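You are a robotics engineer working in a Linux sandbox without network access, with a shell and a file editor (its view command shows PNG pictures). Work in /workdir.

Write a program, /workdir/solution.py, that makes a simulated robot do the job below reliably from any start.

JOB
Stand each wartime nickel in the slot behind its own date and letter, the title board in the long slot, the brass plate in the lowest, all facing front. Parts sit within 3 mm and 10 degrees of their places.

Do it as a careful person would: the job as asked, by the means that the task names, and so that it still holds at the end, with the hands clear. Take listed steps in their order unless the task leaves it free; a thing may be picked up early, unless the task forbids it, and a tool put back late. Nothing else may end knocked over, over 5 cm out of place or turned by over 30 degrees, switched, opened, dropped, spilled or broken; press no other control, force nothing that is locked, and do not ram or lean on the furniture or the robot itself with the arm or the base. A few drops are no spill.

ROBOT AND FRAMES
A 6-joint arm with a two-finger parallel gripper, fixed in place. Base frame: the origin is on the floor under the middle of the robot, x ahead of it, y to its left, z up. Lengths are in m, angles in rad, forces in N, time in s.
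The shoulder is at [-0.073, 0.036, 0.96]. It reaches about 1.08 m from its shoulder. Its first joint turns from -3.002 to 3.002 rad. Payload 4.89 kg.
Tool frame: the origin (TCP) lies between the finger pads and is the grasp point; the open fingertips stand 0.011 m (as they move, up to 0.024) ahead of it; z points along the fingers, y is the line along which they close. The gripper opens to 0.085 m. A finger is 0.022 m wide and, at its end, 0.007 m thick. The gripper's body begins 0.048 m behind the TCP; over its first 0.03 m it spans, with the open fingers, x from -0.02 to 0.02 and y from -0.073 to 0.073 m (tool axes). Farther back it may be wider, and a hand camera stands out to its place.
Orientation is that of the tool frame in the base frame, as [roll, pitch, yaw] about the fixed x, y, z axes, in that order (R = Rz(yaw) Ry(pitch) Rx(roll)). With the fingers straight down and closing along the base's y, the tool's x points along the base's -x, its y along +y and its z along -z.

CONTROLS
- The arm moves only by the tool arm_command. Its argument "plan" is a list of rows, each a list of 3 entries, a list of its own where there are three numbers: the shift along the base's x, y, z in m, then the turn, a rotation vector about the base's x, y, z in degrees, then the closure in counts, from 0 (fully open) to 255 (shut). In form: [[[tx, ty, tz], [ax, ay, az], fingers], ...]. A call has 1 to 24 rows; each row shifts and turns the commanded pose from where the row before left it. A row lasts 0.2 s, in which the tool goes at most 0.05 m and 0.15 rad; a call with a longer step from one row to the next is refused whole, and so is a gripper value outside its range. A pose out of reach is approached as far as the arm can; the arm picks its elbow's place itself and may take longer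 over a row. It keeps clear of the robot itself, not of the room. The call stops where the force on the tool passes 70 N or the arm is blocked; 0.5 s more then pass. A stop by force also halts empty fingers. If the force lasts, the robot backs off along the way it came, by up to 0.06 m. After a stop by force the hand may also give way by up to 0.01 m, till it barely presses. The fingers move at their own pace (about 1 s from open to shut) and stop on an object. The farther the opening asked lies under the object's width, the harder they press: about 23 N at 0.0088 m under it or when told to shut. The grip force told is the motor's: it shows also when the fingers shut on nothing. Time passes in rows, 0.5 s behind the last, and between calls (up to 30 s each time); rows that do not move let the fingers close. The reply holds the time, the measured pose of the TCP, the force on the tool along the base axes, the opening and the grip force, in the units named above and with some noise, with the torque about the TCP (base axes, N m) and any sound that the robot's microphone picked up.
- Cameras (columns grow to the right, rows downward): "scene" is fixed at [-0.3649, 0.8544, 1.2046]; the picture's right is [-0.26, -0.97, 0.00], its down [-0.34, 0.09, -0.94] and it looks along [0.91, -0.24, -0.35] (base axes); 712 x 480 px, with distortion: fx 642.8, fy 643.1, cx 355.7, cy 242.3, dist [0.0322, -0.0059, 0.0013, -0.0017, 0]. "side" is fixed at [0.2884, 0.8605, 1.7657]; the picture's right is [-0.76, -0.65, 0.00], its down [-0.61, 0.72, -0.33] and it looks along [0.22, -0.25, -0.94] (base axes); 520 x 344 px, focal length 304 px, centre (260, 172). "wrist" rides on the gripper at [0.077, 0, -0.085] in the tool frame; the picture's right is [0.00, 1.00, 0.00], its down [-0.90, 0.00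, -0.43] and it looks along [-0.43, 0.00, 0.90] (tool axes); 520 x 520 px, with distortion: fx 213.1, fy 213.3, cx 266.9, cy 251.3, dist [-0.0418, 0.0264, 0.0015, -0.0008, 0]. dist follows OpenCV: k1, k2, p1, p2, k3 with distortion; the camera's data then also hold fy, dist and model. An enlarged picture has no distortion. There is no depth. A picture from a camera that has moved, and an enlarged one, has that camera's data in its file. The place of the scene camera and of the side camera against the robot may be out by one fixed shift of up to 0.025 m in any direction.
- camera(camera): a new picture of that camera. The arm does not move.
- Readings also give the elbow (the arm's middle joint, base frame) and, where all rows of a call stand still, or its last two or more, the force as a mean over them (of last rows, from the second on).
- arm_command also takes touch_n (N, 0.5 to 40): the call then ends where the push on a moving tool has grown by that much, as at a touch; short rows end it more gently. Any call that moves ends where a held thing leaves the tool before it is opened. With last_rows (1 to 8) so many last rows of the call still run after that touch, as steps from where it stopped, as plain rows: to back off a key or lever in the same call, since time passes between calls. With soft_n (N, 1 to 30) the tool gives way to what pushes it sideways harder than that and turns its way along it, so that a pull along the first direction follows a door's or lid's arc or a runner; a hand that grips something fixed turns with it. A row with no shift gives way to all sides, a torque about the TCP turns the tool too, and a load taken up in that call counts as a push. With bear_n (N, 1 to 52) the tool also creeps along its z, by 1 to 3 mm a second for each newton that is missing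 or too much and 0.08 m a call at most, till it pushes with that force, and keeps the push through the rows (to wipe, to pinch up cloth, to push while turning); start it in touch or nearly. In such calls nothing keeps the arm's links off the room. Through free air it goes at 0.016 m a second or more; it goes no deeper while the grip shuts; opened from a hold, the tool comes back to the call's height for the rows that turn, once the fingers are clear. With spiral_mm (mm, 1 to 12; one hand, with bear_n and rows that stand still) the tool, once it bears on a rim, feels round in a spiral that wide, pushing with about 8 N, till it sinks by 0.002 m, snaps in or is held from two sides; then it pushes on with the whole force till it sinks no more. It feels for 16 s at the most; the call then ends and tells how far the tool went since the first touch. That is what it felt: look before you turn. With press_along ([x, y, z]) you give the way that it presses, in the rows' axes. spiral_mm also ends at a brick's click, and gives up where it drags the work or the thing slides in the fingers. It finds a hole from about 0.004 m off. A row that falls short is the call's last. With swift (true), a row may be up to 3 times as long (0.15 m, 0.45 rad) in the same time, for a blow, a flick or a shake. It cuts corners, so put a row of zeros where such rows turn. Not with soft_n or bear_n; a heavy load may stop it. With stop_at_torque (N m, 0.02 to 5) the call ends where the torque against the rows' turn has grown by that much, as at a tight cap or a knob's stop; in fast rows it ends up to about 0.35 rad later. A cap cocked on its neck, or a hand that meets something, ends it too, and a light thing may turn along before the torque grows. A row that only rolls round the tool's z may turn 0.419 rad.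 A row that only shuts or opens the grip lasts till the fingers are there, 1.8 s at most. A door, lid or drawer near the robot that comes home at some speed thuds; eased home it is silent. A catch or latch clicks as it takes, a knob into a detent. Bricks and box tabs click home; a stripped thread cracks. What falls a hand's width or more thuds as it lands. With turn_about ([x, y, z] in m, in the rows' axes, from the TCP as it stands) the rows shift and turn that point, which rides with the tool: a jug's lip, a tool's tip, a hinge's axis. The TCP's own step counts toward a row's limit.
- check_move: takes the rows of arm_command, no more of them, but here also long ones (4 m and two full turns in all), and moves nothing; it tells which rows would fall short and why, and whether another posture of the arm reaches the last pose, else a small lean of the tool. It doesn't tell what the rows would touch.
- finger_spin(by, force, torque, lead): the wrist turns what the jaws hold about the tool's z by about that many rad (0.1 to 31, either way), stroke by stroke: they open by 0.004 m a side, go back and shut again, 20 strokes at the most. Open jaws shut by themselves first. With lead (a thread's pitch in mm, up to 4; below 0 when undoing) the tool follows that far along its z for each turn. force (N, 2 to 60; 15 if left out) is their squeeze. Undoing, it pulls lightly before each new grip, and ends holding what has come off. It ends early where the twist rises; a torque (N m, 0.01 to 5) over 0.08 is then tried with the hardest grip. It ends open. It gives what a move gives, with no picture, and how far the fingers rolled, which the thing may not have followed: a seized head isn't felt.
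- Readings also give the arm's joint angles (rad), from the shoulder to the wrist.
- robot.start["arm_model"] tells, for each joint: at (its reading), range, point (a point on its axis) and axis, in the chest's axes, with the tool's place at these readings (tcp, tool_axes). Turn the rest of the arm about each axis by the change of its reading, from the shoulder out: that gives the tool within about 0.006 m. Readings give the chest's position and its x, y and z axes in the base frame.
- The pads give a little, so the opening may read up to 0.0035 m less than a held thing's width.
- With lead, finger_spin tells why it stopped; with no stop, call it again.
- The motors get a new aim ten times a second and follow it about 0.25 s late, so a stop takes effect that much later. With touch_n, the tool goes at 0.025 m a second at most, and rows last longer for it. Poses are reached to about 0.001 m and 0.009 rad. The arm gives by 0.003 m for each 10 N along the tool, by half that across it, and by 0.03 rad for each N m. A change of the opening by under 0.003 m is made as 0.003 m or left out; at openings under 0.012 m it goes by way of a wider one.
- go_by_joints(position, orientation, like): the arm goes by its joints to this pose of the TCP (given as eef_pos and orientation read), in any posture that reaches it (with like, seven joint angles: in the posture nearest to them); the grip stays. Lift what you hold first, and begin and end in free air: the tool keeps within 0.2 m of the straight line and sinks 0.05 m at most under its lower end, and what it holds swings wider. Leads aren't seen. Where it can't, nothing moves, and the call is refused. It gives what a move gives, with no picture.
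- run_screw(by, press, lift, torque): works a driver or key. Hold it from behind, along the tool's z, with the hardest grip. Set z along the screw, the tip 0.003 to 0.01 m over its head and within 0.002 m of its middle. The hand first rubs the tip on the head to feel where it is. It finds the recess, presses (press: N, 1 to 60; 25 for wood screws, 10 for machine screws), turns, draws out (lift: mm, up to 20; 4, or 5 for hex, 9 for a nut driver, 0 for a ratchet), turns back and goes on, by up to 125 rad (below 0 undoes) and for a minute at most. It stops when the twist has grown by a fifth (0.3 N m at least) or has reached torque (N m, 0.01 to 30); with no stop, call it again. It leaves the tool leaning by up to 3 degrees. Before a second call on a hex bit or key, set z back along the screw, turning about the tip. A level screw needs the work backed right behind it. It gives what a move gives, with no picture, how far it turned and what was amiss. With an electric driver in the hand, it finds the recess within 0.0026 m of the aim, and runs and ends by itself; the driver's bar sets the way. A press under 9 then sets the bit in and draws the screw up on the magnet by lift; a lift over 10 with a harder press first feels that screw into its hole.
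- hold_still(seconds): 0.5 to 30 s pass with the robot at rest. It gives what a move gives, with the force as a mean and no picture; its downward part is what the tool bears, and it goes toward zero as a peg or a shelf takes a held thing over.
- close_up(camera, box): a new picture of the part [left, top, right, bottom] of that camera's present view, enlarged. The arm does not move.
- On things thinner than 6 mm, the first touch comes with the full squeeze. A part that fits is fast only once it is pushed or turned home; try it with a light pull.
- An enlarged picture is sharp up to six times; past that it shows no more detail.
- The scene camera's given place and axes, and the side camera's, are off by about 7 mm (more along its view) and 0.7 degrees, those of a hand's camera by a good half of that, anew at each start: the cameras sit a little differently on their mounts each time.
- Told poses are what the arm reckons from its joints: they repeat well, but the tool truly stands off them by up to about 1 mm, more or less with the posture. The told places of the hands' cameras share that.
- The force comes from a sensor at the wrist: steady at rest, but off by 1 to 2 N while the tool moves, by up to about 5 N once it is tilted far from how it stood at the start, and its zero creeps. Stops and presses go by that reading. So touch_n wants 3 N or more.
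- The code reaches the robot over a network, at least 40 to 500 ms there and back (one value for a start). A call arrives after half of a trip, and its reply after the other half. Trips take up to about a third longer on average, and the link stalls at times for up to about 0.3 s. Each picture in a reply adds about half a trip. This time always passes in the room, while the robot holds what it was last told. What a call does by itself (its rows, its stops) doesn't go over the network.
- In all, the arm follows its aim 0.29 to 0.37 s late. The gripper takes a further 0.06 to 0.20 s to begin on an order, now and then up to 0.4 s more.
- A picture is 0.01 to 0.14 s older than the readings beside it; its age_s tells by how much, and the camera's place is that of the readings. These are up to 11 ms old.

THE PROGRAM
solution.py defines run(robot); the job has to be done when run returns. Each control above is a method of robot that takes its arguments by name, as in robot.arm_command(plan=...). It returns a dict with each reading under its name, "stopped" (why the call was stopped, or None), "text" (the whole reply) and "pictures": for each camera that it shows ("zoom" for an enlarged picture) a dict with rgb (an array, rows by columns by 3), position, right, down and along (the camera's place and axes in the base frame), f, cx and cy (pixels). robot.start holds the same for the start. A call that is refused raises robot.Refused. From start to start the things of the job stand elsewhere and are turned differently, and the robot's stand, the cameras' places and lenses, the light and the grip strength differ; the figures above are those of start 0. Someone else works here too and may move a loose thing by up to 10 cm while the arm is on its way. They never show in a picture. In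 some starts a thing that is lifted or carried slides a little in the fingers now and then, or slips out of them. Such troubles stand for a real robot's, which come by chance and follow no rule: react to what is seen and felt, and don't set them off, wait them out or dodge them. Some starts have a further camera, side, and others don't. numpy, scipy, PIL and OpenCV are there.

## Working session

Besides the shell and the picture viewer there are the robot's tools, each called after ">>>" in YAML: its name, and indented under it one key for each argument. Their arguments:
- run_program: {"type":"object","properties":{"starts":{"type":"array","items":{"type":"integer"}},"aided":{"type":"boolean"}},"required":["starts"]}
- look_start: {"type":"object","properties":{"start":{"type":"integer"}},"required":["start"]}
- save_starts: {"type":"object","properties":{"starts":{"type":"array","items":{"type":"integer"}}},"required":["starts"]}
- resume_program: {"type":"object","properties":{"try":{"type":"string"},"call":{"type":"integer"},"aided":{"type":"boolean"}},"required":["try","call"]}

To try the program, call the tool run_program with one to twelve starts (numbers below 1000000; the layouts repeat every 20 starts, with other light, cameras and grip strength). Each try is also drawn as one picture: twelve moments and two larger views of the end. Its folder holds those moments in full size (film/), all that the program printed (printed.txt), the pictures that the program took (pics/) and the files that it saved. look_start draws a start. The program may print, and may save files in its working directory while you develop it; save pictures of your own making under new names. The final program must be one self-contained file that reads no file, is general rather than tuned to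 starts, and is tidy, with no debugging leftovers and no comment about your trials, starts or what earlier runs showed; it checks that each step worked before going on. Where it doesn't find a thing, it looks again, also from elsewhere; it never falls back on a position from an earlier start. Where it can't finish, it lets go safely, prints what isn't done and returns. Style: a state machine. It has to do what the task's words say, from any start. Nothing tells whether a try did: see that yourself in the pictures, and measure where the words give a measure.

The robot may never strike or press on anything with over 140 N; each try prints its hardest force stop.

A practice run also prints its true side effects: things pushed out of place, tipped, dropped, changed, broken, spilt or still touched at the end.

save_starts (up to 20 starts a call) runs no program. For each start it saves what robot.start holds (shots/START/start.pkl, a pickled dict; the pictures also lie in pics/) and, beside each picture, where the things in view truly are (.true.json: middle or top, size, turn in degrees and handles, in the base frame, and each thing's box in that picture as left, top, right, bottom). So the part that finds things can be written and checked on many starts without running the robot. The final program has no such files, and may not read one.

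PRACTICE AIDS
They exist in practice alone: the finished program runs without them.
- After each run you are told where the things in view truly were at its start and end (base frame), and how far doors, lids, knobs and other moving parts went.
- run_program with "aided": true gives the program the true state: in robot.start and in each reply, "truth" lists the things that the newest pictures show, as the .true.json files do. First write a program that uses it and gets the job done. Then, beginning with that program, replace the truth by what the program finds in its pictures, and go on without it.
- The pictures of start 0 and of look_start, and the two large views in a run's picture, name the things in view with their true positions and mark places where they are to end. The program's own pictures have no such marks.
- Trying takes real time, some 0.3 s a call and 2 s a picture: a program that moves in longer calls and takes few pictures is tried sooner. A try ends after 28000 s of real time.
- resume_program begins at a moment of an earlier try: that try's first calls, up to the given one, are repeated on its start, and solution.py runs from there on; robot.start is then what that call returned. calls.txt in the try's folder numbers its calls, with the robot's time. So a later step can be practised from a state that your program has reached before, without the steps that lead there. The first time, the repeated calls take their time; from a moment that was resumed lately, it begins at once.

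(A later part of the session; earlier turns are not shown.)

>>> run_program:
  starts: [60,61,62,63,64,66,70,71,74,76,78,79]
  aided: true

```text
start 60: the program crashed; ended at 3221 s after 1301 calls; force stops 0; side effects: none; picture: runs/018_start60/film.png
truly, at the start (base frame, m): stepped coin stand middle [0.515, 0.667, 0.795], turned -49.0 degrees; wartime nickel holder middle [0.675, 0.543, 0.793], turned -43.0 degrees; wartime nickel holder middle [0.271, 0.825, 0.793], turned -44.0 degrees; wartime nickel holder middle [0.688, 0.44, 0.793], turned -43.0 degrees; wartime nickel holder middle [0.26, 0.928, 0.793], turned -44.0 degrees; wartime nickel holder middle [0.374, 0.816, 0.793], turned -44.0 degrees; wartime nickel holder middle [0.733, 0.488, 0.793], turned -43.0 degrees; wartime nickel holder middle [0.214, 0.881, 0.793], turned -44.0 degrees; wartime nickel holder middle [0.63, 0.495, 0.793], turned -43.0 degrees; wartime nickel holder middle [0.746, 0.385, 0.793], turned -43.0 degrees; wartime nickel holder middle [0.328, 0.769, 0.793], turned -44.0 degrees; wartime nickel holder middle [0.317, 0.872, 0.793], turned -44.0 degrees; title board middle [0.782, 0.539, 0.81], turned -43.0 degrees; brass plate middle [0.366, 0.922, 0.782], turned -44.0 degrees
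truly, at the end (base frame, m): stepped coin stand middle [0.512, 0.671, 0.795], turned -51.0 degrees; wartime nickel holder middle [0.415, 0.714, 0.806], turned -51.0 degrees; wartime nickel holder middle [0.456, 0.667, 0.806], turned -51.0 degrees; wartime nickel holder middle [0.496, 0.618, 0.806], turned -51.0 degrees; wartime nickel holder middle [0.534, 0.569, 0.806], turned -52.0 degrees; wartime nickel holder middle [0.455, 0.746, 0.826], turned -51.0 degrees; wartime nickel holder middle [0.492, 0.695, 0.826], turned -51.0 degrees; wartime nickel holder middle [0.531, 0.646, 0.826], turned -51.0 degrees; wartime nickel holder middle [0.572, 0.599, 0.826], turned -51.0 degrees; wartime nickel holder middle [0.511, 0.751, 0.846], turned -51.0 degrees; wartime nickel holder middle [0.551, 0.702, 0.846], turned -51.0 degrees; wartime nickel holder middle [0.59, 0.653, 0.846], turned -52.0 degrees; title board middle [0.458, 0.913, 0.773], turned 51.0 degrees; brass plate middle [0.512, 0.694, 0.822], turned -51.0 degrees; first nickel board middle [0.32, 0.882, 0.768], turned -42.0 degrees; nickel middle [0.587, 1.031, 0.763], turned 30.0 degrees
truly, parts that move: scale tare button slides from 0 (shut) to 2 (open) mm: -0 at the start, -0 to -0 on the way, -0 at the end; coin case lid turns from 0 (shut) to 105 (open) degrees: -0 at the start, -0 to -0 on the way, -0 at the end
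Traceback (most recent call last):
  File "solution.py", line 2020, in run
    state = job.step(state); p = job.part; extra = ""
  File "solution.py", line 1451, in step
    return state()
  File "solution.py", line 1930, in shove
    if cost < math.inf and self.come_down_on(shifted(tool, UP * 8 * MM)):
                           ~~~~~~~~~~~~~~~~~^^^^^^^^^^^^^^^^^^^^^^^^^^^^
  File "solution.py", line 1485, in come_down_on
    return self.arm.move(self.aloft(goal), goal, step=0.012, touch=TOUCH)
           ~~~~~~~~~~~~~^^^^^^^^^^^^^^^^^^^^^^^^^^^^^^^^^^^^^^^^^^^^^^^^^
  File "solution.py", line 911, in move
    self.read(self.robot.arm_command(plan=rows, **options))
              ~~~~~~~~~~~~~~~~~~~~~~^^^^^^^^^^^^^^^^^^^^^^
  File "solution.py", line 2048, in arm_command
    if st["left"] is None or job.in_hand is None or spy.state not in ("lift", "sight_slot", "insert") or "bear_n" in kw: return spy.__getattr__("arm_command")(**kw)
                                                                                                                                ~~~~~~~~~~~~~~~~~~~~~~~~~~~~~~^^^^^^
  File "solution.py", line 1976, in call
    if s.n > 1300 or _time.time() - _T0 > 2400: raise SystemError("dev budget spent")
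                                                ^^^^^^^^^^^^^^^^^^^^^^^^^^^^^^^^^^^^^
SystemError: dev budget spent

start 61: the program ran to its end; ended at 972 s after 474 calls; force stops 0; side effects: none; picture: runs/018_start61/film.png
truly, at the start (base frame, m): stepped coin stand middle [0.541, 0.603, 0.795], turned -50.0 degrees; wartime nickel holder middle [0.682, 0.411, 0.793], turned -47.0 degrees; wartime nickel holder middle [0.277, 0.751, 0.793], turned -33.0 degrees; wartime nickel holder middle [0.688, 0.308, 0.793], turned -47.0 degrees; wartime nickel holder middle [0.245, 0.85, 0.793], turned -33.0 degrees; wartime nickel holder middle [0.38, 0.763, 0.793], turned -33.0 degrees; wartime nickel holder middle [0.737, 0.353, 0.793], turned -47.0 degrees; wartime nickel holder middle [0.209, 0.794, 0.793], turned -33.0 degrees; wartime nickel holder middle [0.634, 0.366, 0.793], turned -47.0 degrees; wartime nickel holder middle [0.743, 0.249, 0.793], turned -47.0 degrees; wartime nickel holder middle [0.344, 0.708, 0.793], turned -33.0 degrees; wartime nickel holder middle [0.312, 0.806, 0.793], turned -33.0 degrees; title board middle [0.788, 0.4, 0.81], turned -47.0 degrees; brass plate middle [0.35, 0.865, 0.782], turned -33.0 degrees
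truly, at the end (base frame, m): stepped coin stand middle [0.541, 0.603, 0.795], turned -50.0 degrees; wartime nickel holder middle [0.445, 0.645, 0.806], turned -49.0 degrees; wartime nickel holder middle [0.486, 0.597, 0.806], turned -49.0 degrees; wartime nickel holder middle [0.527, 0.549, 0.806], turned -50.0 degrees; wartime nickel holder middle [0.567, 0.501, 0.806], turned -49.0 degrees; wartime nickel holder middle [0.482, 0.676, 0.826], turned -50.0 degrees; wartime nickel holder middle [0.522, 0.628, 0.826], turned -49.0 degrees; wartime nickel holder middle [0.563, 0.58, 0.826], turned -50.0 degrees; wartime nickel holder middle [0.604, 0.533, 0.826], turned -50.0 degrees; wartime nickel holder middle [0.539, 0.683, 0.846], turned -49.0 degrees; wartime nickel holder middle [0.579, 0.636, 0.846], turned -49.0 degrees; wartime nickel holder middle [0.62, 0.588, 0.846], turned -49.0 degrees; title board middle [0.607, 0.659, 0.854], turned -50.0 degrees; brass plate middle [0.475, 0.546, 0.78], turned -49.0 degrees; first nickel board middle [0.313, 0.808, 0.768], turned -33.0 degrees; second nickel board middle [0.737, 0.352, 0.774], turned -47.0 degrees
truly, parts that move: scale tare button slides from 0 (shut) to 2 (open) mm: -0 at the start, -0 to -0 on the way, -0 at the end
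All parts stand in their slots.

start 62: the program ran to its end; ended at 999 s after 460 calls; force stops 0; side effects: none; picture: runs/018_start62/film.png
truly, at the start (base frame, m): stepped coin stand middle [0.535, 0.632, 0.795], turned -42.0 degrees; wartime nickel holder middle [0.722, 0.465, 0.793], turned -37.0 degrees; wartime nickel holder middle [0.31, 0.8, 0.793], turned -39.0 degrees; wartime nickel holder middle [0.746, 0.364, 0.793], turned -37.0 degrees; wartime nickel holder middle [0.29, 0.902, 0.793], turned -39.0 degrees; wartime nickel holder middle [0.414, 0.8, 0.793], turned -39.0 degrees; wartime nickel holder middle [0.786, 0.417, 0.793], turned -37.0 degrees; wartime nickel holder middle [0.249, 0.851, 0.793], turned -39.0 degrees; wartime nickel holder middle [0.682, 0.412, 0.793], turned -37.0 degrees; wartime nickel holder middle [0.81, 0.316, 0.793], turned -37.0 degrees; wartime nickel holder middle [0.372, 0.749, 0.793], turned -39.0 degrees; wartime nickel holder middle [0.352, 0.851, 0.793], turned -39.0 degrees; title board middle [0.828, 0.473, 0.81], turned -37.0 degrees; brass plate middle [0.397, 0.905, 0.782], turned -39.0 degrees
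truly, at the end (base frame, m): stepped coin stand middle [0.535, 0.632, 0.795], turned -42.0 degrees; wartime nickel holder middle [0.434, 0.661, 0.806], turned -42.0 degrees; wartime nickel holder middle [0.48, 0.619, 0.806], turned -42.0 degrees; wartime nickel holder middle [0.527, 0.577, 0.806], turned -42.0 degrees; wartime nickel holder middle [0.574, 0.534, 0.806], turned -42.0 degrees; wartime nickel holder middle [0.466, 0.697, 0.826], turned -42.0 degrees; wartime nickel holder middle [0.513, 0.655, 0.826], turned -42.0 degrees; wartime nickel holder middle [0.559, 0.612, 0.826], turned -42.0 degrees; wartime nickel holder middle [0.606, 0.57, 0.826], turned -42.0 degrees; wartime nickel holder middle [0.521, 0.712, 0.846], turned -42.0 degrees; wartime nickel holder middle [0.568, 0.669, 0.846], turned -42.0 degrees; wartime nickel holder middle [0.615, 0.627, 0.846], turned -42.0 degrees; title board middle [0.592, 0.696, 0.854], turned -42.0 degrees; brass plate middle [0.476, 0.567, 0.78], turned -42.0 degrees; first nickel board middle [0.354, 0.853, 0.768], turned -40.0 degrees; second nickel board middle [0.787, 0.419, 0.774], turned -37.0 degrees
truly, parts that move: scale tare button slides from 0 (shut) to 2 (open) mm: -0 at the start, -0 to -0 on the way, -0 at the end
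All parts stand in their slots.

start 63: the program ran to its end; ended at 1613 s after 688 calls; force stops 0; side effects: none; picture: runs/018_start63/film.png
truly, at the start (base frame, m): stepped coin stand middle [0.679, 0.639, 0.796], turned -147.0 degrees; wartime nickel holder middle [0.759, 0.451, 0.793], turned -47.0 degrees; wartime nickel holder middle [0.307, 0.785, 0.793], turned -48.0 degrees; wartime nickel holder middle [0.765, 0.348, 0.793], turned -47.0 degrees; wartime nickel holder middle [0.303, 0.889, 0.793], turned -48.0 degrees; wartime nickel holder middle [0.41, 0.77, 0.793], turned -48.0 degrees; wartime nickel holder middle [0.813, 0.393, 0.793], turned -47.0 degrees; wartime nickel holder middle [0.254, 0.845, 0.793], turned -48.0 degrees; wartime nickel holder middle [0.71, 0.407, 0.793], turned -47.0 degrees; wartime nickel holder middle [0.819, 0.289, 0.793], turned -47.0 degrees; wartime nickel holder middle [0.361, 0.726, 0.793], turned -48.0 degrees; wartime nickel holder middle [0.356, 0.829, 0.793], turned -48.0 degrees; title board middle [0.865, 0.44, 0.81], turned -47.0 degrees; brass plate middle [0.408, 0.876, 0.782], turned -48.0 degrees
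truly, at the end (base frame, m): stepped coin stand middle [0.677, 0.643, 0.796], turned -148.0 degrees; wartime nickel holder middle [0.733, 0.731, 0.808], turned -148.0 degrees; wartime nickel holder middle [0.679, 0.698, 0.807], turned -148.0 degrees; wartime nickel holder middle [0.626, 0.665, 0.807], turned -148.0 degrees; wartime nickel holder middle [0.572, 0.632, 0.806], turned -148.0 degrees; wartime nickel holder middle [0.758, 0.69, 0.828], turned -148.0 degrees; wartime nickel holder middle [0.704, 0.657, 0.827], turned -148.0 degrees; wartime nickel holder middle [0.651, 0.624, 0.827], turned -148.0 degrees; wartime nickel holder middle [0.597, 0.591, 0.826], turned -148.0 degrees; wartime nickel holder middle [0.756, 0.633, 0.848], turned -149.0 degrees; wartime nickel holder middle [0.703, 0.6, 0.847], turned -148.0 degrees; wartime nickel holder middle [0.649, 0.567, 0.847], turned -148.0 degrees; title board middle [0.601, 0.395, 0.764], turned -6.0 degrees; brass plate middle [0.63, 0.718, 0.781], turned -148.0 degrees; first nickel board middle [0.357, 0.83, 0.768], turned -48.0 degrees; nickel middle [0.696, 0.928, 0.763], turned 33.0 degrees
truly, parts that move: scale tare button slides from 0 (shut) to 2 (open) mm: -0 at the start, -0 to -0 on the way, -0 at the end
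Not done: title board

start 64: the program ran to its end; ended at 2808 s after 1270 calls; force stops 2, the hardest at 70 N; side effects: tray green was pushed out of place; picture: runs/018_start64/film.png
truly, at the start (base frame, m): stepped coin stand middle [0.487, 0.62, 0.795], turned -52.0 degrees; wartime nickel holder middle [0.654, 0.463, 0.793], turned -42.0 degrees; wartime nickel holder middle [0.238, 0.825, 0.793], turned -51.0 degrees; wartime nickel holder middle [0.669, 0.36, 0.793], turned -42.0 degrees; wartime nickel holder middle [0.239, 0.929, 0.793], turned -51.0 degrees; wartime nickel holder middle [0.339, 0.804, 0.793], turned -51.0 degrees; wartime nickel holder middle [0.713, 0.409, 0.793], turned -42.0 degrees; wartime nickel holder middle [0.187, 0.887, 0.793], turned -51.0 degrees; wartime nickel holder middle [0.61, 0.414, 0.793], turned -42.0 degrees; wartime nickel holder middle [0.729, 0.307, 0.793], turned -42.0 degrees; wartime nickel holder middle [0.288, 0.763, 0.793], turned -51.0 degrees; wartime nickel holder middle [0.289, 0.867, 0.793], turned -51.0 degrees; title board middle [0.76, 0.461, 0.81], turned -42.0 degrees; brass plate middle [0.343, 0.911, 0.782], turned -51.0 degrees; second nickel board middle [0.715, 0.411, 0.774], turned -42.0 degrees
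truly, at the end (base frame, m): stepped coin stand middle [0.53, 0.653, 0.795], turned -45.0 degrees; wartime nickel holder middle [0.431, 0.687, 0.806], turned -45.0 degrees; wartime nickel holder middle [0.475, 0.642, 0.806], turned -45.0 degrees; wartime nickel holder middle [0.52, 0.598, 0.806], turned -45.0 degrees; wartime nickel holder middle [0.564, 0.553, 0.806], turned -45.0 degrees; wartime nickel holder middle [0.465, 0.721, 0.826], turned -45.0 degrees; wartime nickel holder middle [0.51, 0.676, 0.826], turned -45.0 degrees; wartime nickel holder middle [0.554, 0.631, 0.826], turned -45.0 degrees; wartime nickel holder middle [0.599, 0.587, 0.826], turned -45.0 degrees; wartime nickel holder middle [0.522, 0.733, 0.846], turned -45.0 degrees; wartime nickel holder middle [0.566, 0.688, 0.846], turned -45.0 degrees; wartime nickel holder middle [0.611, 0.643, 0.846], turned -45.0 degrees; title board middle [0.676, 0.764, 0.799], turned 12.0 degrees; brass plate middle [0.468, 0.59, 0.78], turned -45.0 degrees; first nickel board middle [0.291, 0.868, 0.768], turned -51.0 degrees; second nickel board middle [0.715, 0.411, 0.774], turned -42.0 degrees
Not done: title board

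start 66: the program crashed; ended at 3350 s after 1301 calls; force stops 0; side effects: wnd is still touched; picture: runs/018_start66/film.png
truly, at the start (base frame, m): stepped coin stand middle [0.635, 0.682, 0.796], turned -155.0 degrees; wartime nickel holder middle [0.752, 0.46, 0.793], turned -56.0 degrees; wartime nickel holder middle [0.274, 0.791, 0.793], turned -47.0 degrees; wartime nickel holder middle [0.741, 0.356, 0.793], turned -56.0 degrees; wartime nickel holder middle [0.268, 0.894, 0.793], turned -47.0 degrees; wartime nickel holder middle [0.377, 0.777, 0.793], turned -47.0 degrees; wartime nickel holder middle [0.796, 0.393, 0.793], turned -56.0 degrees; wartime nickel holder middle [0.22, 0.849, 0.793], turned -47.0 degrees; wartime nickel holder middle [0.697, 0.423, 0.793], turned -56.0 degrees; wartime nickel holder middle [0.786, 0.29, 0.793], turned -56.0 degrees; wartime nickel holder middle [0.329, 0.732, 0.793], turned -47.0 degrees; wartime nickel holder middle [0.323, 0.836, 0.793], turned -47.0 degrees; title board middle [0.854, 0.432, 0.81], turned -56.0 degrees; brass plate middle [0.374, 0.883, 0.782], turned -47.0 degrees
truly, at the end (base frame, m): stepped coin stand middle [0.635, 0.682, 0.796], turned -155.0 degrees; wartime nickel holder middle [0.701, 0.764, 0.808], turned -155.0 degrees; wartime nickel holder middle [0.644, 0.737, 0.807], turned -155.0 degrees; wartime nickel holder middle [0.587, 0.711, 0.807], turned -155.0 degrees; wartime nickel holder middle [0.53, 0.683, 0.806], turned -155.0 degrees; wartime nickel holder middle [0.721, 0.721, 0.828], turned -155.0 degrees; wartime nickel holder middle [0.664, 0.694, 0.827], turned -155.0 degrees; wartime nickel holder middle [0.638, 0.645, 0.952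], turned 120.0 degrees; wartime nickel holder middle [0.628, 0.616, 0.855], turned -162.0 degrees; wartime nickel holder middle [0.713, 0.664, 0.848], turned -155.0 degrees; wartime nickel holder middle [0.656, 0.637, 0.847], turned -155.0 degrees; wartime nickel holder middle [0.587, 0.588, 0.848], turned 120.0 degrees; title board middle [0.672, 0.603, 0.856], turned -155.0 degrees; brass plate middle [0.598, 0.762, 0.781], turned -155.0 degrees; nickel middle [0.832, 0.794, 0.763], turned -55.0 degrees; nickel middle [0.785, 0.842, 0.763], turned -35.0 degrees
Traceback (most recent call last):
  File "solution.py", line 2020, in run
    state = job.step(state); p = job.part; extra = ""
  File "solution.py", line 1451, in step
    return state()
  File "solution.py", line 1771, in sight_slot
    if not self.resight_stand(carry(inverse(stand), self.target[:3, 3]), self.goal()):
           ~~~~~~~~~~~~~~~~~~^^^^^^^^^^^^^^^^^^^^^^^^^^^^^^^^^^^^^^^^^^^^^^^^^^^^^^^^
  File "solution.py", line 1513, in resight_stand
    view = self.view_from(carry(stand, place), carry(stand, STAND_OUTLINE), like)
  File "solution.py", line 1489, in view_from
    return self.eye.look(points)
           ~~~~~~~~~~~~~^^^^^^^^
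  File "solution.py", line 982, in look
    reply = self.arm.robot.close_up(camera="wrist", box=box)
  File "solution.py", line 1976, in call
    if s.n > 1300 or _time.time() - _T0 > 2400: raise SystemError("dev budget spent")
                                                ^^^^^^^^^^^^^^^^^^^^^^^^^^^^^^^^^^^^^
SystemError: dev budget spent

start 70: the program crashed; ended at 2495 s after 1120 calls; force stops 0; side effects: wn title on the floor; picture: runs/018_start70/film.png
truly, at the start (base frame, m): stepped coin stand middle [0.546, 0.618, 0.796], turned 117.0 degrees; wartime nickel holder middle [0.646, 0.391, 0.793], turned -47.0 degrees; wartime nickel holder middle [0.224, 0.748, 0.793], turned -40.0 degrees; wartime nickel holder middle [0.651, 0.287, 0.793], turned -47.0 degrees; wartime nickel holder middle [0.206, 0.85, 0.793], turned -40.0 degrees; wartime nickel holder middle [0.328, 0.747, 0.793], turned -40.0 degrees; wartime nickel holder middle [0.7, 0.332, 0.793], turned -47.0 degrees; wartime nickel holder middle [0.163, 0.8, 0.793], turned -40.0 degrees; wartime nickel holder middle [0.597, 0.346, 0.793], turned -47.0 degrees; wartime nickel holder middle [0.706, 0.228, 0.793], turned -47.0 degrees; wartime nickel holder middle [0.285, 0.696, 0.793], turned -40.0 degrees; wartime nickel holder middle [0.267, 0.798, 0.793], turned -40.0 degrees; title board middle [0.752, 0.379, 0.81], turned -47.0 degrees; brass plate middle [0.312, 0.852, 0.782], turned -40.0 degrees; second nickel board middle [0.702, 0.333, 0.774], turned -47.0 degrees
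truly, at the end (base frame, m): stepped coin stand middle [0.512, 0.515, 0.795], turned -100.0 degrees; wartime nickel holder middle [0.378, 0.631, 0.763], turned -56.0 degrees; wartime nickel holder middle [0.474, 0.553, 0.806], turned -100.0 degrees; wartime nickel holder middle [0.454, 0.493, 0.809], turned -100.0 degrees; wartime nickel holder middle [0.447, 0.43, 0.806], turned -100.0 degrees; wartime nickel holder middle [0.47, 0.609, 0.793], turned -77.0 degrees; wartime nickel holder middle [0.519, 0.546, 0.826], turned -100.0 degrees; wartime nickel holder middle [0.505, 0.484, 0.826], turned -100.0 degrees; wartime nickel holder middle [0.478, 0.436, 0.813], turned 80.0 degrees; wartime nickel holder middle [0.572, 0.568, 0.846], turned -100.0 degrees; wartime nickel holder middle [0.542, 0.507, 0.833], turned -110.0 degrees; wartime nickel holder middle [0.517, 0.444, 0.844], turned -113.0 degrees; title board middle [0.501, -0.155, 0.003], turned -101.0 degrees; brass plate middle [0.574, 0.718, 0.765], turned 162.0 degrees; nickel middle [0.777, 0.707, 0.763], turned -30.0 degrees; nickel middle [0.761, 0.724, 0.763], turned -55.0 degrees
truly, parts that move: scale tare button slides from 0 (shut) to 2 (open) mm: -0 at the start, -0 to -0 on the way, -0 at the end
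Traceback (most recent call last):
  File "solution.py", line 2020, in run
    state = job.step(state); p = job.part; extra = ""
  File "solution.py", line 1451, in step
    return state()
  File "solution.py", line 1927, in shove
    cost, tool, shift = min(self.ways_to_shove(part), key=lambda option: option[0],
                        ~~~^^^^^^^^^^^^^^^^^^^^^^^^^^^^^^^^^^^^^^^^^^^^^^^^^^^^^^^^
  File "solution.py", line 1910, in ways_to_shove
    costs = planner.stance(start, obstacles, True)
  File "solution.py", line 1132, in stance
    cost, frames = self.reach(frame)
                   ~~~~~~~~~~^^^^^^^
  File "solution.py", line 1118, in reach
    tools = frames[:, None] @ self.tools
            ~~~~~~~~~~~~~~~~^~~~~~~~~~~~
ValueError: matmul: Input operand 1 has a mismatch in its core dimension 0, with gufunc signature (n?,k),(k,m?)->(n?,m?) (size 0 is different from 4)

start 71: the program ran to its end; ended at 1556 s after 717 calls; force stops 0; side effects: none; picture: runs/018_start71/film.png
truly, at the start (base frame, m): stepped coin stand middle [0.529, 0.641, 0.796], turned 61.0 degrees; wartime nickel holder middle [0.662, 0.494, 0.793], turned -47.0 degrees; wartime nickel holder middle [0.246, 0.791, 0.793], turned -43.0 degrees; wartime nickel holder middle [0.669, 0.39, 0.793], turned -47.0 degrees; wartime nickel holder middle [0.232, 0.893, 0.793], turned -43.0 degrees; wartime nickel holder middle [0.35, 0.785, 0.793], turned -43.0 degrees; wartime nickel holder middle [0.717, 0.435, 0.793], turned -47.0 degrees; wartime nickel holder middle [0.187, 0.845, 0.793], turned -43.0 degrees; wartime nickel holder middle [0.614, 0.448, 0.793], turned -47.0 degrees; wartime nickel holder middle [0.724, 0.332, 0.793], turned -47.0 degrees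; wartime nickel holder middle [0.305, 0.737, 0.793], turned -43.0 degrees; wartime nickel holder middle [0.291, 0.839, 0.793], turned -43.0 degrees; title board middle [0.768, 0.483, 0.81], turned -47.0 degrees; brass plate middle [0.338, 0.891, 0.782], turned -43.0 degrees
truly, at the end (base frame, m): stepped coin stand middle [0.529, 0.641, 0.796], turned 61.0 degrees; wartime nickel holder middle [0.524, 0.536, 0.808], turned 61.0 degrees; wartime nickel holder middle [0.554, 0.591, 0.808], turned 61.0 degrees; wartime nickel holder middle [0.585, 0.646, 0.808], turned 61.0 degrees; wartime nickel holder middle [0.615, 0.701, 0.808], turned 61.0 degrees; wartime nickel holder middle [0.481, 0.559, 0.827], turned 61.0 degrees; wartime nickel holder middle [0.511, 0.614, 0.827], turned 61.0 degrees; wartime nickel holder middle [0.542, 0.669, 0.827], turned 61.0 degrees; wartime nickel holder middle [0.572, 0.724, 0.827], turned 61.0 degrees; wartime nickel holder middle [0.454, 0.61, 0.847], turned 61.0 degrees; wartime nickel holder middle [0.484, 0.665, 0.847], turned 61.0 degrees; wartime nickel holder middle [0.515, 0.72, 0.847], turned 61.0 degrees; title board middle [0.619, 0.587, 0.782], turned 56.0 degrees; brass plate middle [0.225, 0.962, 0.782], turned -20.0 degrees; nickel middle [0.714, 0.842, 0.763], turned -35.0 degrees; nickel middle [0.761, 0.795, 0.763], turned -55.0 degrees
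truly, parts that move: scale tare button slides from 0 (shut) to 2 (open) mm: -0 at the start, -0 to -0 on the way, -0 at the end; scale power button slides from 0 (shut) to 2 (open) mm: -0 at the start, -0 to -0 on the way, -0 at the end
Not done: title board, brass plate

start 74: the program ran to its end; ended at 2094 s after 854 calls; force stops 0; side effects: none; picture: runs/018_start74/film.png
truly, at the start (base frame, m): stepped coin stand middle [0.554, 0.525, 0.795], turned -126.0 degrees; wartime nickel holder middle [0.698, 0.35, 0.793], turned -45.0 degrees; wartime nickel holder middle [0.293, 0.701, 0.793], turned -46.0 degrees; wartime nickel holder middle [0.708, 0.247, 0.793], turned -45.0 degrees; wartime nickel holder middle [0.284, 0.805, 0.793], turned -46.0 degrees; wartime nickel holder middle [0.396, 0.691, 0.793], turned -46.0 degrees; wartime nickel holder middle [0.754, 0.294, 0.793], turned -45.0 degrees; wartime nickel holder middle [0.237, 0.759, 0.793], turned -46.0 degrees; wartime nickel holder middle [0.651, 0.303, 0.793], turned -45.0 degrees; wartime nickel holder middle [0.765, 0.191, 0.793], turned -45.0 degrees; wartime nickel holder middle [0.349, 0.644, 0.793], turned -46.0 degrees; wartime nickel holder middle [0.34, 0.748, 0.793], turned -46.0 degrees; title board middle [0.804, 0.344, 0.81], turned -45.0 degrees; brass plate middle [0.39, 0.797, 0.782], turned -46.0 degrees
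truly, at the end (base frame, m): stepped coin stand middle [0.554, 0.525, 0.795], turned -126.0 degrees; wartime nickel holder middle [0.571, 0.628, 0.807], turned -126.0 degrees; wartime nickel holder middle [0.535, 0.578, 0.807], turned -127.0 degrees; wartime nickel holder middle [0.498, 0.527, 0.806], turned -126.0 degrees; wartime nickel holder middle [0.461, 0.475, 0.806], turned -126.0 degrees; wartime nickel holder middle [0.61, 0.6, 0.827], turned -126.0 degrees; wartime nickel holder middle [0.574, 0.549, 0.827], turned -126.0 degrees; wartime nickel holder middle [0.537, 0.498, 0.826], turned -125.0 degrees; wartime nickel holder middle [0.5, 0.447, 0.826], turned -126.0 degrees; wartime nickel holder middle [0.63, 0.547, 0.847], turned -125.0 degrees; wartime nickel holder middle [0.594, 0.496, 0.846], turned -126.0 degrees; wartime nickel holder middle [0.557, 0.445, 0.846], turned -126.0 degrees; title board middle [0.665, 0.433, 0.779], turned -129.0 degrees; brass plate middle [0.482, 0.576, 0.78], turned -126.0 degrees; first nickel board middle [0.339, 0.747, 0.768], turned -46.0 degrees; nickel middle [0.623, 0.854, 0.763], turned 30.0 degrees
truly, parts that move: scale tare button slides from 0 (shut) to 2 (open) mm: -0 at the start, -0 to -0 on the way, -0 at the end
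Not done: title board

start 76: the program ran to its end; ended at 741 s after 357 calls; force stops 0; side effects: none; picture: runs/018_start76/film.png
truly, at the start (base frame, m): stepped coin stand middle [0.521, 0.516, 0.795], turned -43.0 degrees; wartime nickel holder middle [0.698, 0.373, 0.793], turned -47.0 degrees; wartime nickel holder middle [0.247, 0.71, 0.793], turned -52.0 degrees; wartime nickel holder middle [0.704, 0.27, 0.793], turned -47.0 degrees; wartime nickel holder middle [0.25, 0.814, 0.793], turned -52.0 degrees; wartime nickel holder middle [0.348, 0.688, 0.793], turned -52.0 degrees; wartime nickel holder middle [0.752, 0.315, 0.793], turned -47.0 degrees; wartime nickel holder middle [0.198, 0.773, 0.793], turned -52.0 degrees; wartime nickel holder middle [0.649, 0.329, 0.793], turned -47.0 degrees; wartime nickel holder middle [0.758, 0.211, 0.793], turned -47.0 degrees; wartime nickel holder middle [0.296, 0.647, 0.793], turned -52.0 degrees; wartime nickel holder middle [0.299, 0.751, 0.793], turned -52.0 degrees; title board middle [0.804, 0.362, 0.81], turned -47.0 degrees; brass plate middle [0.354, 0.794, 0.782], turned -52.0 degrees
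truly, at the end (base frame, m): stepped coin stand middle [0.521, 0.516, 0.795], turned -43.0 degrees; wartime nickel holder middle [0.42, 0.546, 0.806], turned -43.0 degrees; wartime nickel holder middle [0.466, 0.503, 0.806], turned -43.0 degrees; wartime nickel holder middle [0.512, 0.461, 0.806], turned -42.0 degrees; wartime nickel holder middle [0.559, 0.418, 0.806], turned -43.0 degrees; wartime nickel holder middle [0.453, 0.581, 0.826], turned -43.0 degrees; wartime nickel holder middle [0.499, 0.538, 0.826], turned -43.0 degrees; wartime nickel holder middle [0.545, 0.496, 0.826], turned -43.0 degrees; wartime nickel holder middle [0.591, 0.453, 0.826], turned -43.0 degrees; wartime nickel holder middle [0.508, 0.595, 0.846], turned -42.0 degrees; wartime nickel holder middle [0.554, 0.553, 0.846], turned -42.0 degrees; wartime nickel holder middle [0.601, 0.51, 0.846], turned -42.0 degrees; title board middle [0.579, 0.579, 0.854], turned -43.0 degrees; brass plate middle [0.461, 0.451, 0.78], turned -43.0 degrees; second nickel board middle [0.753, 0.315, 0.774], turned -47.0 degrees; first nickel board middle [0.3, 0.752, 0.768], turned -52.0 degrees
truly, parts that move: scale tare button slides from 0 (shut) to 2 (open) mm: -0 at the start, -0 to -0 on the way, -0 at the end
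All parts stand in their slots.

start 78: the program ran to its end; ended at 2014 s after 930 calls; force stops 0; side effects: none; picture: runs/018_start78/film.png
truly, at the start (base frame, m): stepped coin stand middle [0.578, 0.55, 0.795], turned -44.0 degrees; wartime nickel holder middle [0.744, 0.409, 0.793], turned -49.0 degrees; wartime nickel holder middle [0.338, 0.719, 0.793], turned -52.0 degrees; wartime nickel holder middle [0.747, 0.305, 0.793], turned -49.0 degrees; wartime nickel holder middle [0.341, 0.822, 0.793], turned -52.0 degrees; wartime nickel holder middle [0.439, 0.696, 0.793], turned -52.0 degrees; wartime nickel holder middle [0.797, 0.349, 0.793], turned -49.0 degrees; wartime nickel holder middle [0.289, 0.781, 0.793], turned -52.0 degrees; wartime nickel holder middle [0.694, 0.366, 0.793], turned -49.0 degrees; wartime nickel holder middle [0.8, 0.245, 0.793], turned -49.0 degrees; wartime nickel holder middle [0.387, 0.656, 0.793], turned -52.0 degrees; wartime nickel holder middle [0.39, 0.759, 0.793], turned -52.0 degrees; title board middle [0.849, 0.395, 0.81], turned -49.0 degrees; brass plate middle [0.445, 0.803, 0.782], turned -52.0 degrees
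truly, at the end (base frame, m): stepped coin stand middle [0.578, 0.55, 0.795], turned -44.0 degrees; wartime nickel holder middle [0.478, 0.582, 0.806], turned -44.0 degrees; wartime nickel holder middle [0.523, 0.538, 0.806], turned -44.0 degrees; wartime nickel holder middle [0.568, 0.494, 0.806], turned -44.0 degrees; wartime nickel holder middle [0.612, 0.451, 0.806], turned -44.0 degrees; wartime nickel holder middle [0.512, 0.617, 0.826], turned -44.0 degrees; wartime nickel holder middle [0.557, 0.573, 0.826], turned -44.0 degrees; wartime nickel holder middle [0.601, 0.529, 0.826], turned -44.0 degrees; wartime nickel holder middle [0.646, 0.485, 0.826], turned -44.0 degrees; wartime nickel holder middle [0.568, 0.629, 0.846], turned -44.0 degrees; wartime nickel holder middle [0.613, 0.585, 0.846], turned -44.0 degrees; wartime nickel holder middle [0.658, 0.541, 0.846], turned -44.0 degrees; title board middle [0.638, 0.611, 0.854], turned -44.0 degrees; brass plate middle [0.516, 0.487, 0.78], turned -44.0 degrees; second nickel board middle [0.795, 0.348, 0.774], turned -49.0 degrees; first nickel board middle [0.388, 0.758, 0.768], turned -52.0 degrees
All parts stand in their slots.

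start 79: the program ran to its end; ended at 1509 s after 701 calls; force stops 0; side effects: wnp on the floor; tray green was pushed out of place; picture: runs/018_start79/film.png
truly, at the start (base frame, m): stepped coin stand middle [0.542, 0.585, 0.795], turned -43.0 degrees; wartime nickel holder middle [0.691, 0.43, 0.793], turned -40.0 degrees; wartime nickel holder middle [0.25, 0.77, 0.793], turned -37.0 degrees; wartime nickel holder middle [0.71, 0.328, 0.793], turned -40.0 degrees; wartime nickel holder middle [0.226, 0.871, 0.793], turned -37.0 degrees; wartime nickel holder middle [0.354, 0.775, 0.793], turned -37.0 degrees; wartime nickel holder middle [0.752, 0.378, 0.793], turned -40.0 degrees; wartime nickel holder middle [0.186, 0.818, 0.793], turned -37.0 degrees; wartime nickel holder middle [0.649, 0.379, 0.793], turned -40.0 degrees; wartime nickel holder middle [0.771, 0.276, 0.793], turned -40.0 degrees; wartime nickel holder middle [0.314, 0.722, 0.793], turned -37.0 degrees; wartime nickel holder middle [0.29, 0.823, 0.793], turned -37.0 degrees; title board middle [0.798, 0.431, 0.81], turned -40.0 degrees; brass plate middle [0.332, 0.879, 0.782], turned -37.0 degrees; first nickel board middle [0.291, 0.824, 0.768], turned -37.0 degrees
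truly, at the end (base frame, m): stepped coin stand middle [0.542, 0.585, 0.795], turned -43.0 degrees; wartime nickel holder middle [0.22, 0.182, 0.025], turned -113.0 degrees; wartime nickel holder middle [0.488, 0.573, 0.806], turned -43.0 degrees; wartime nickel holder middle [0.533, 0.53, 0.806], turned -43.0 degrees; wartime nickel holder middle [0.579, 0.487, 0.806], turned -43.0 degrees; wartime nickel holder middle [0.474, 0.651, 0.826], turned -43.0 degrees; wartime nickel holder middle [0.52, 0.608, 0.826], turned -43.0 degrees; wartime nickel holder middle [0.566, 0.565, 0.826], turned -43.0 degrees; wartime nickel holder middle [0.613, 0.522, 0.826], turned -43.0 degrees; wartime nickel holder middle [0.53, 0.664, 0.846], turned -43.0 degrees; wartime nickel holder middle [0.576, 0.621, 0.846], turned -43.0 degrees; wartime nickel holder middle [0.622, 0.578, 0.846], turned -43.0 degrees; title board middle [0.6, 0.648, 0.854], turned -43.0 degrees; brass plate middle [0.482, 0.52, 0.78], turned -42.0 degrees; second nickel board middle [0.748, 0.372, 0.774], turned -41.0 degrees
Not done: 1942 P
```

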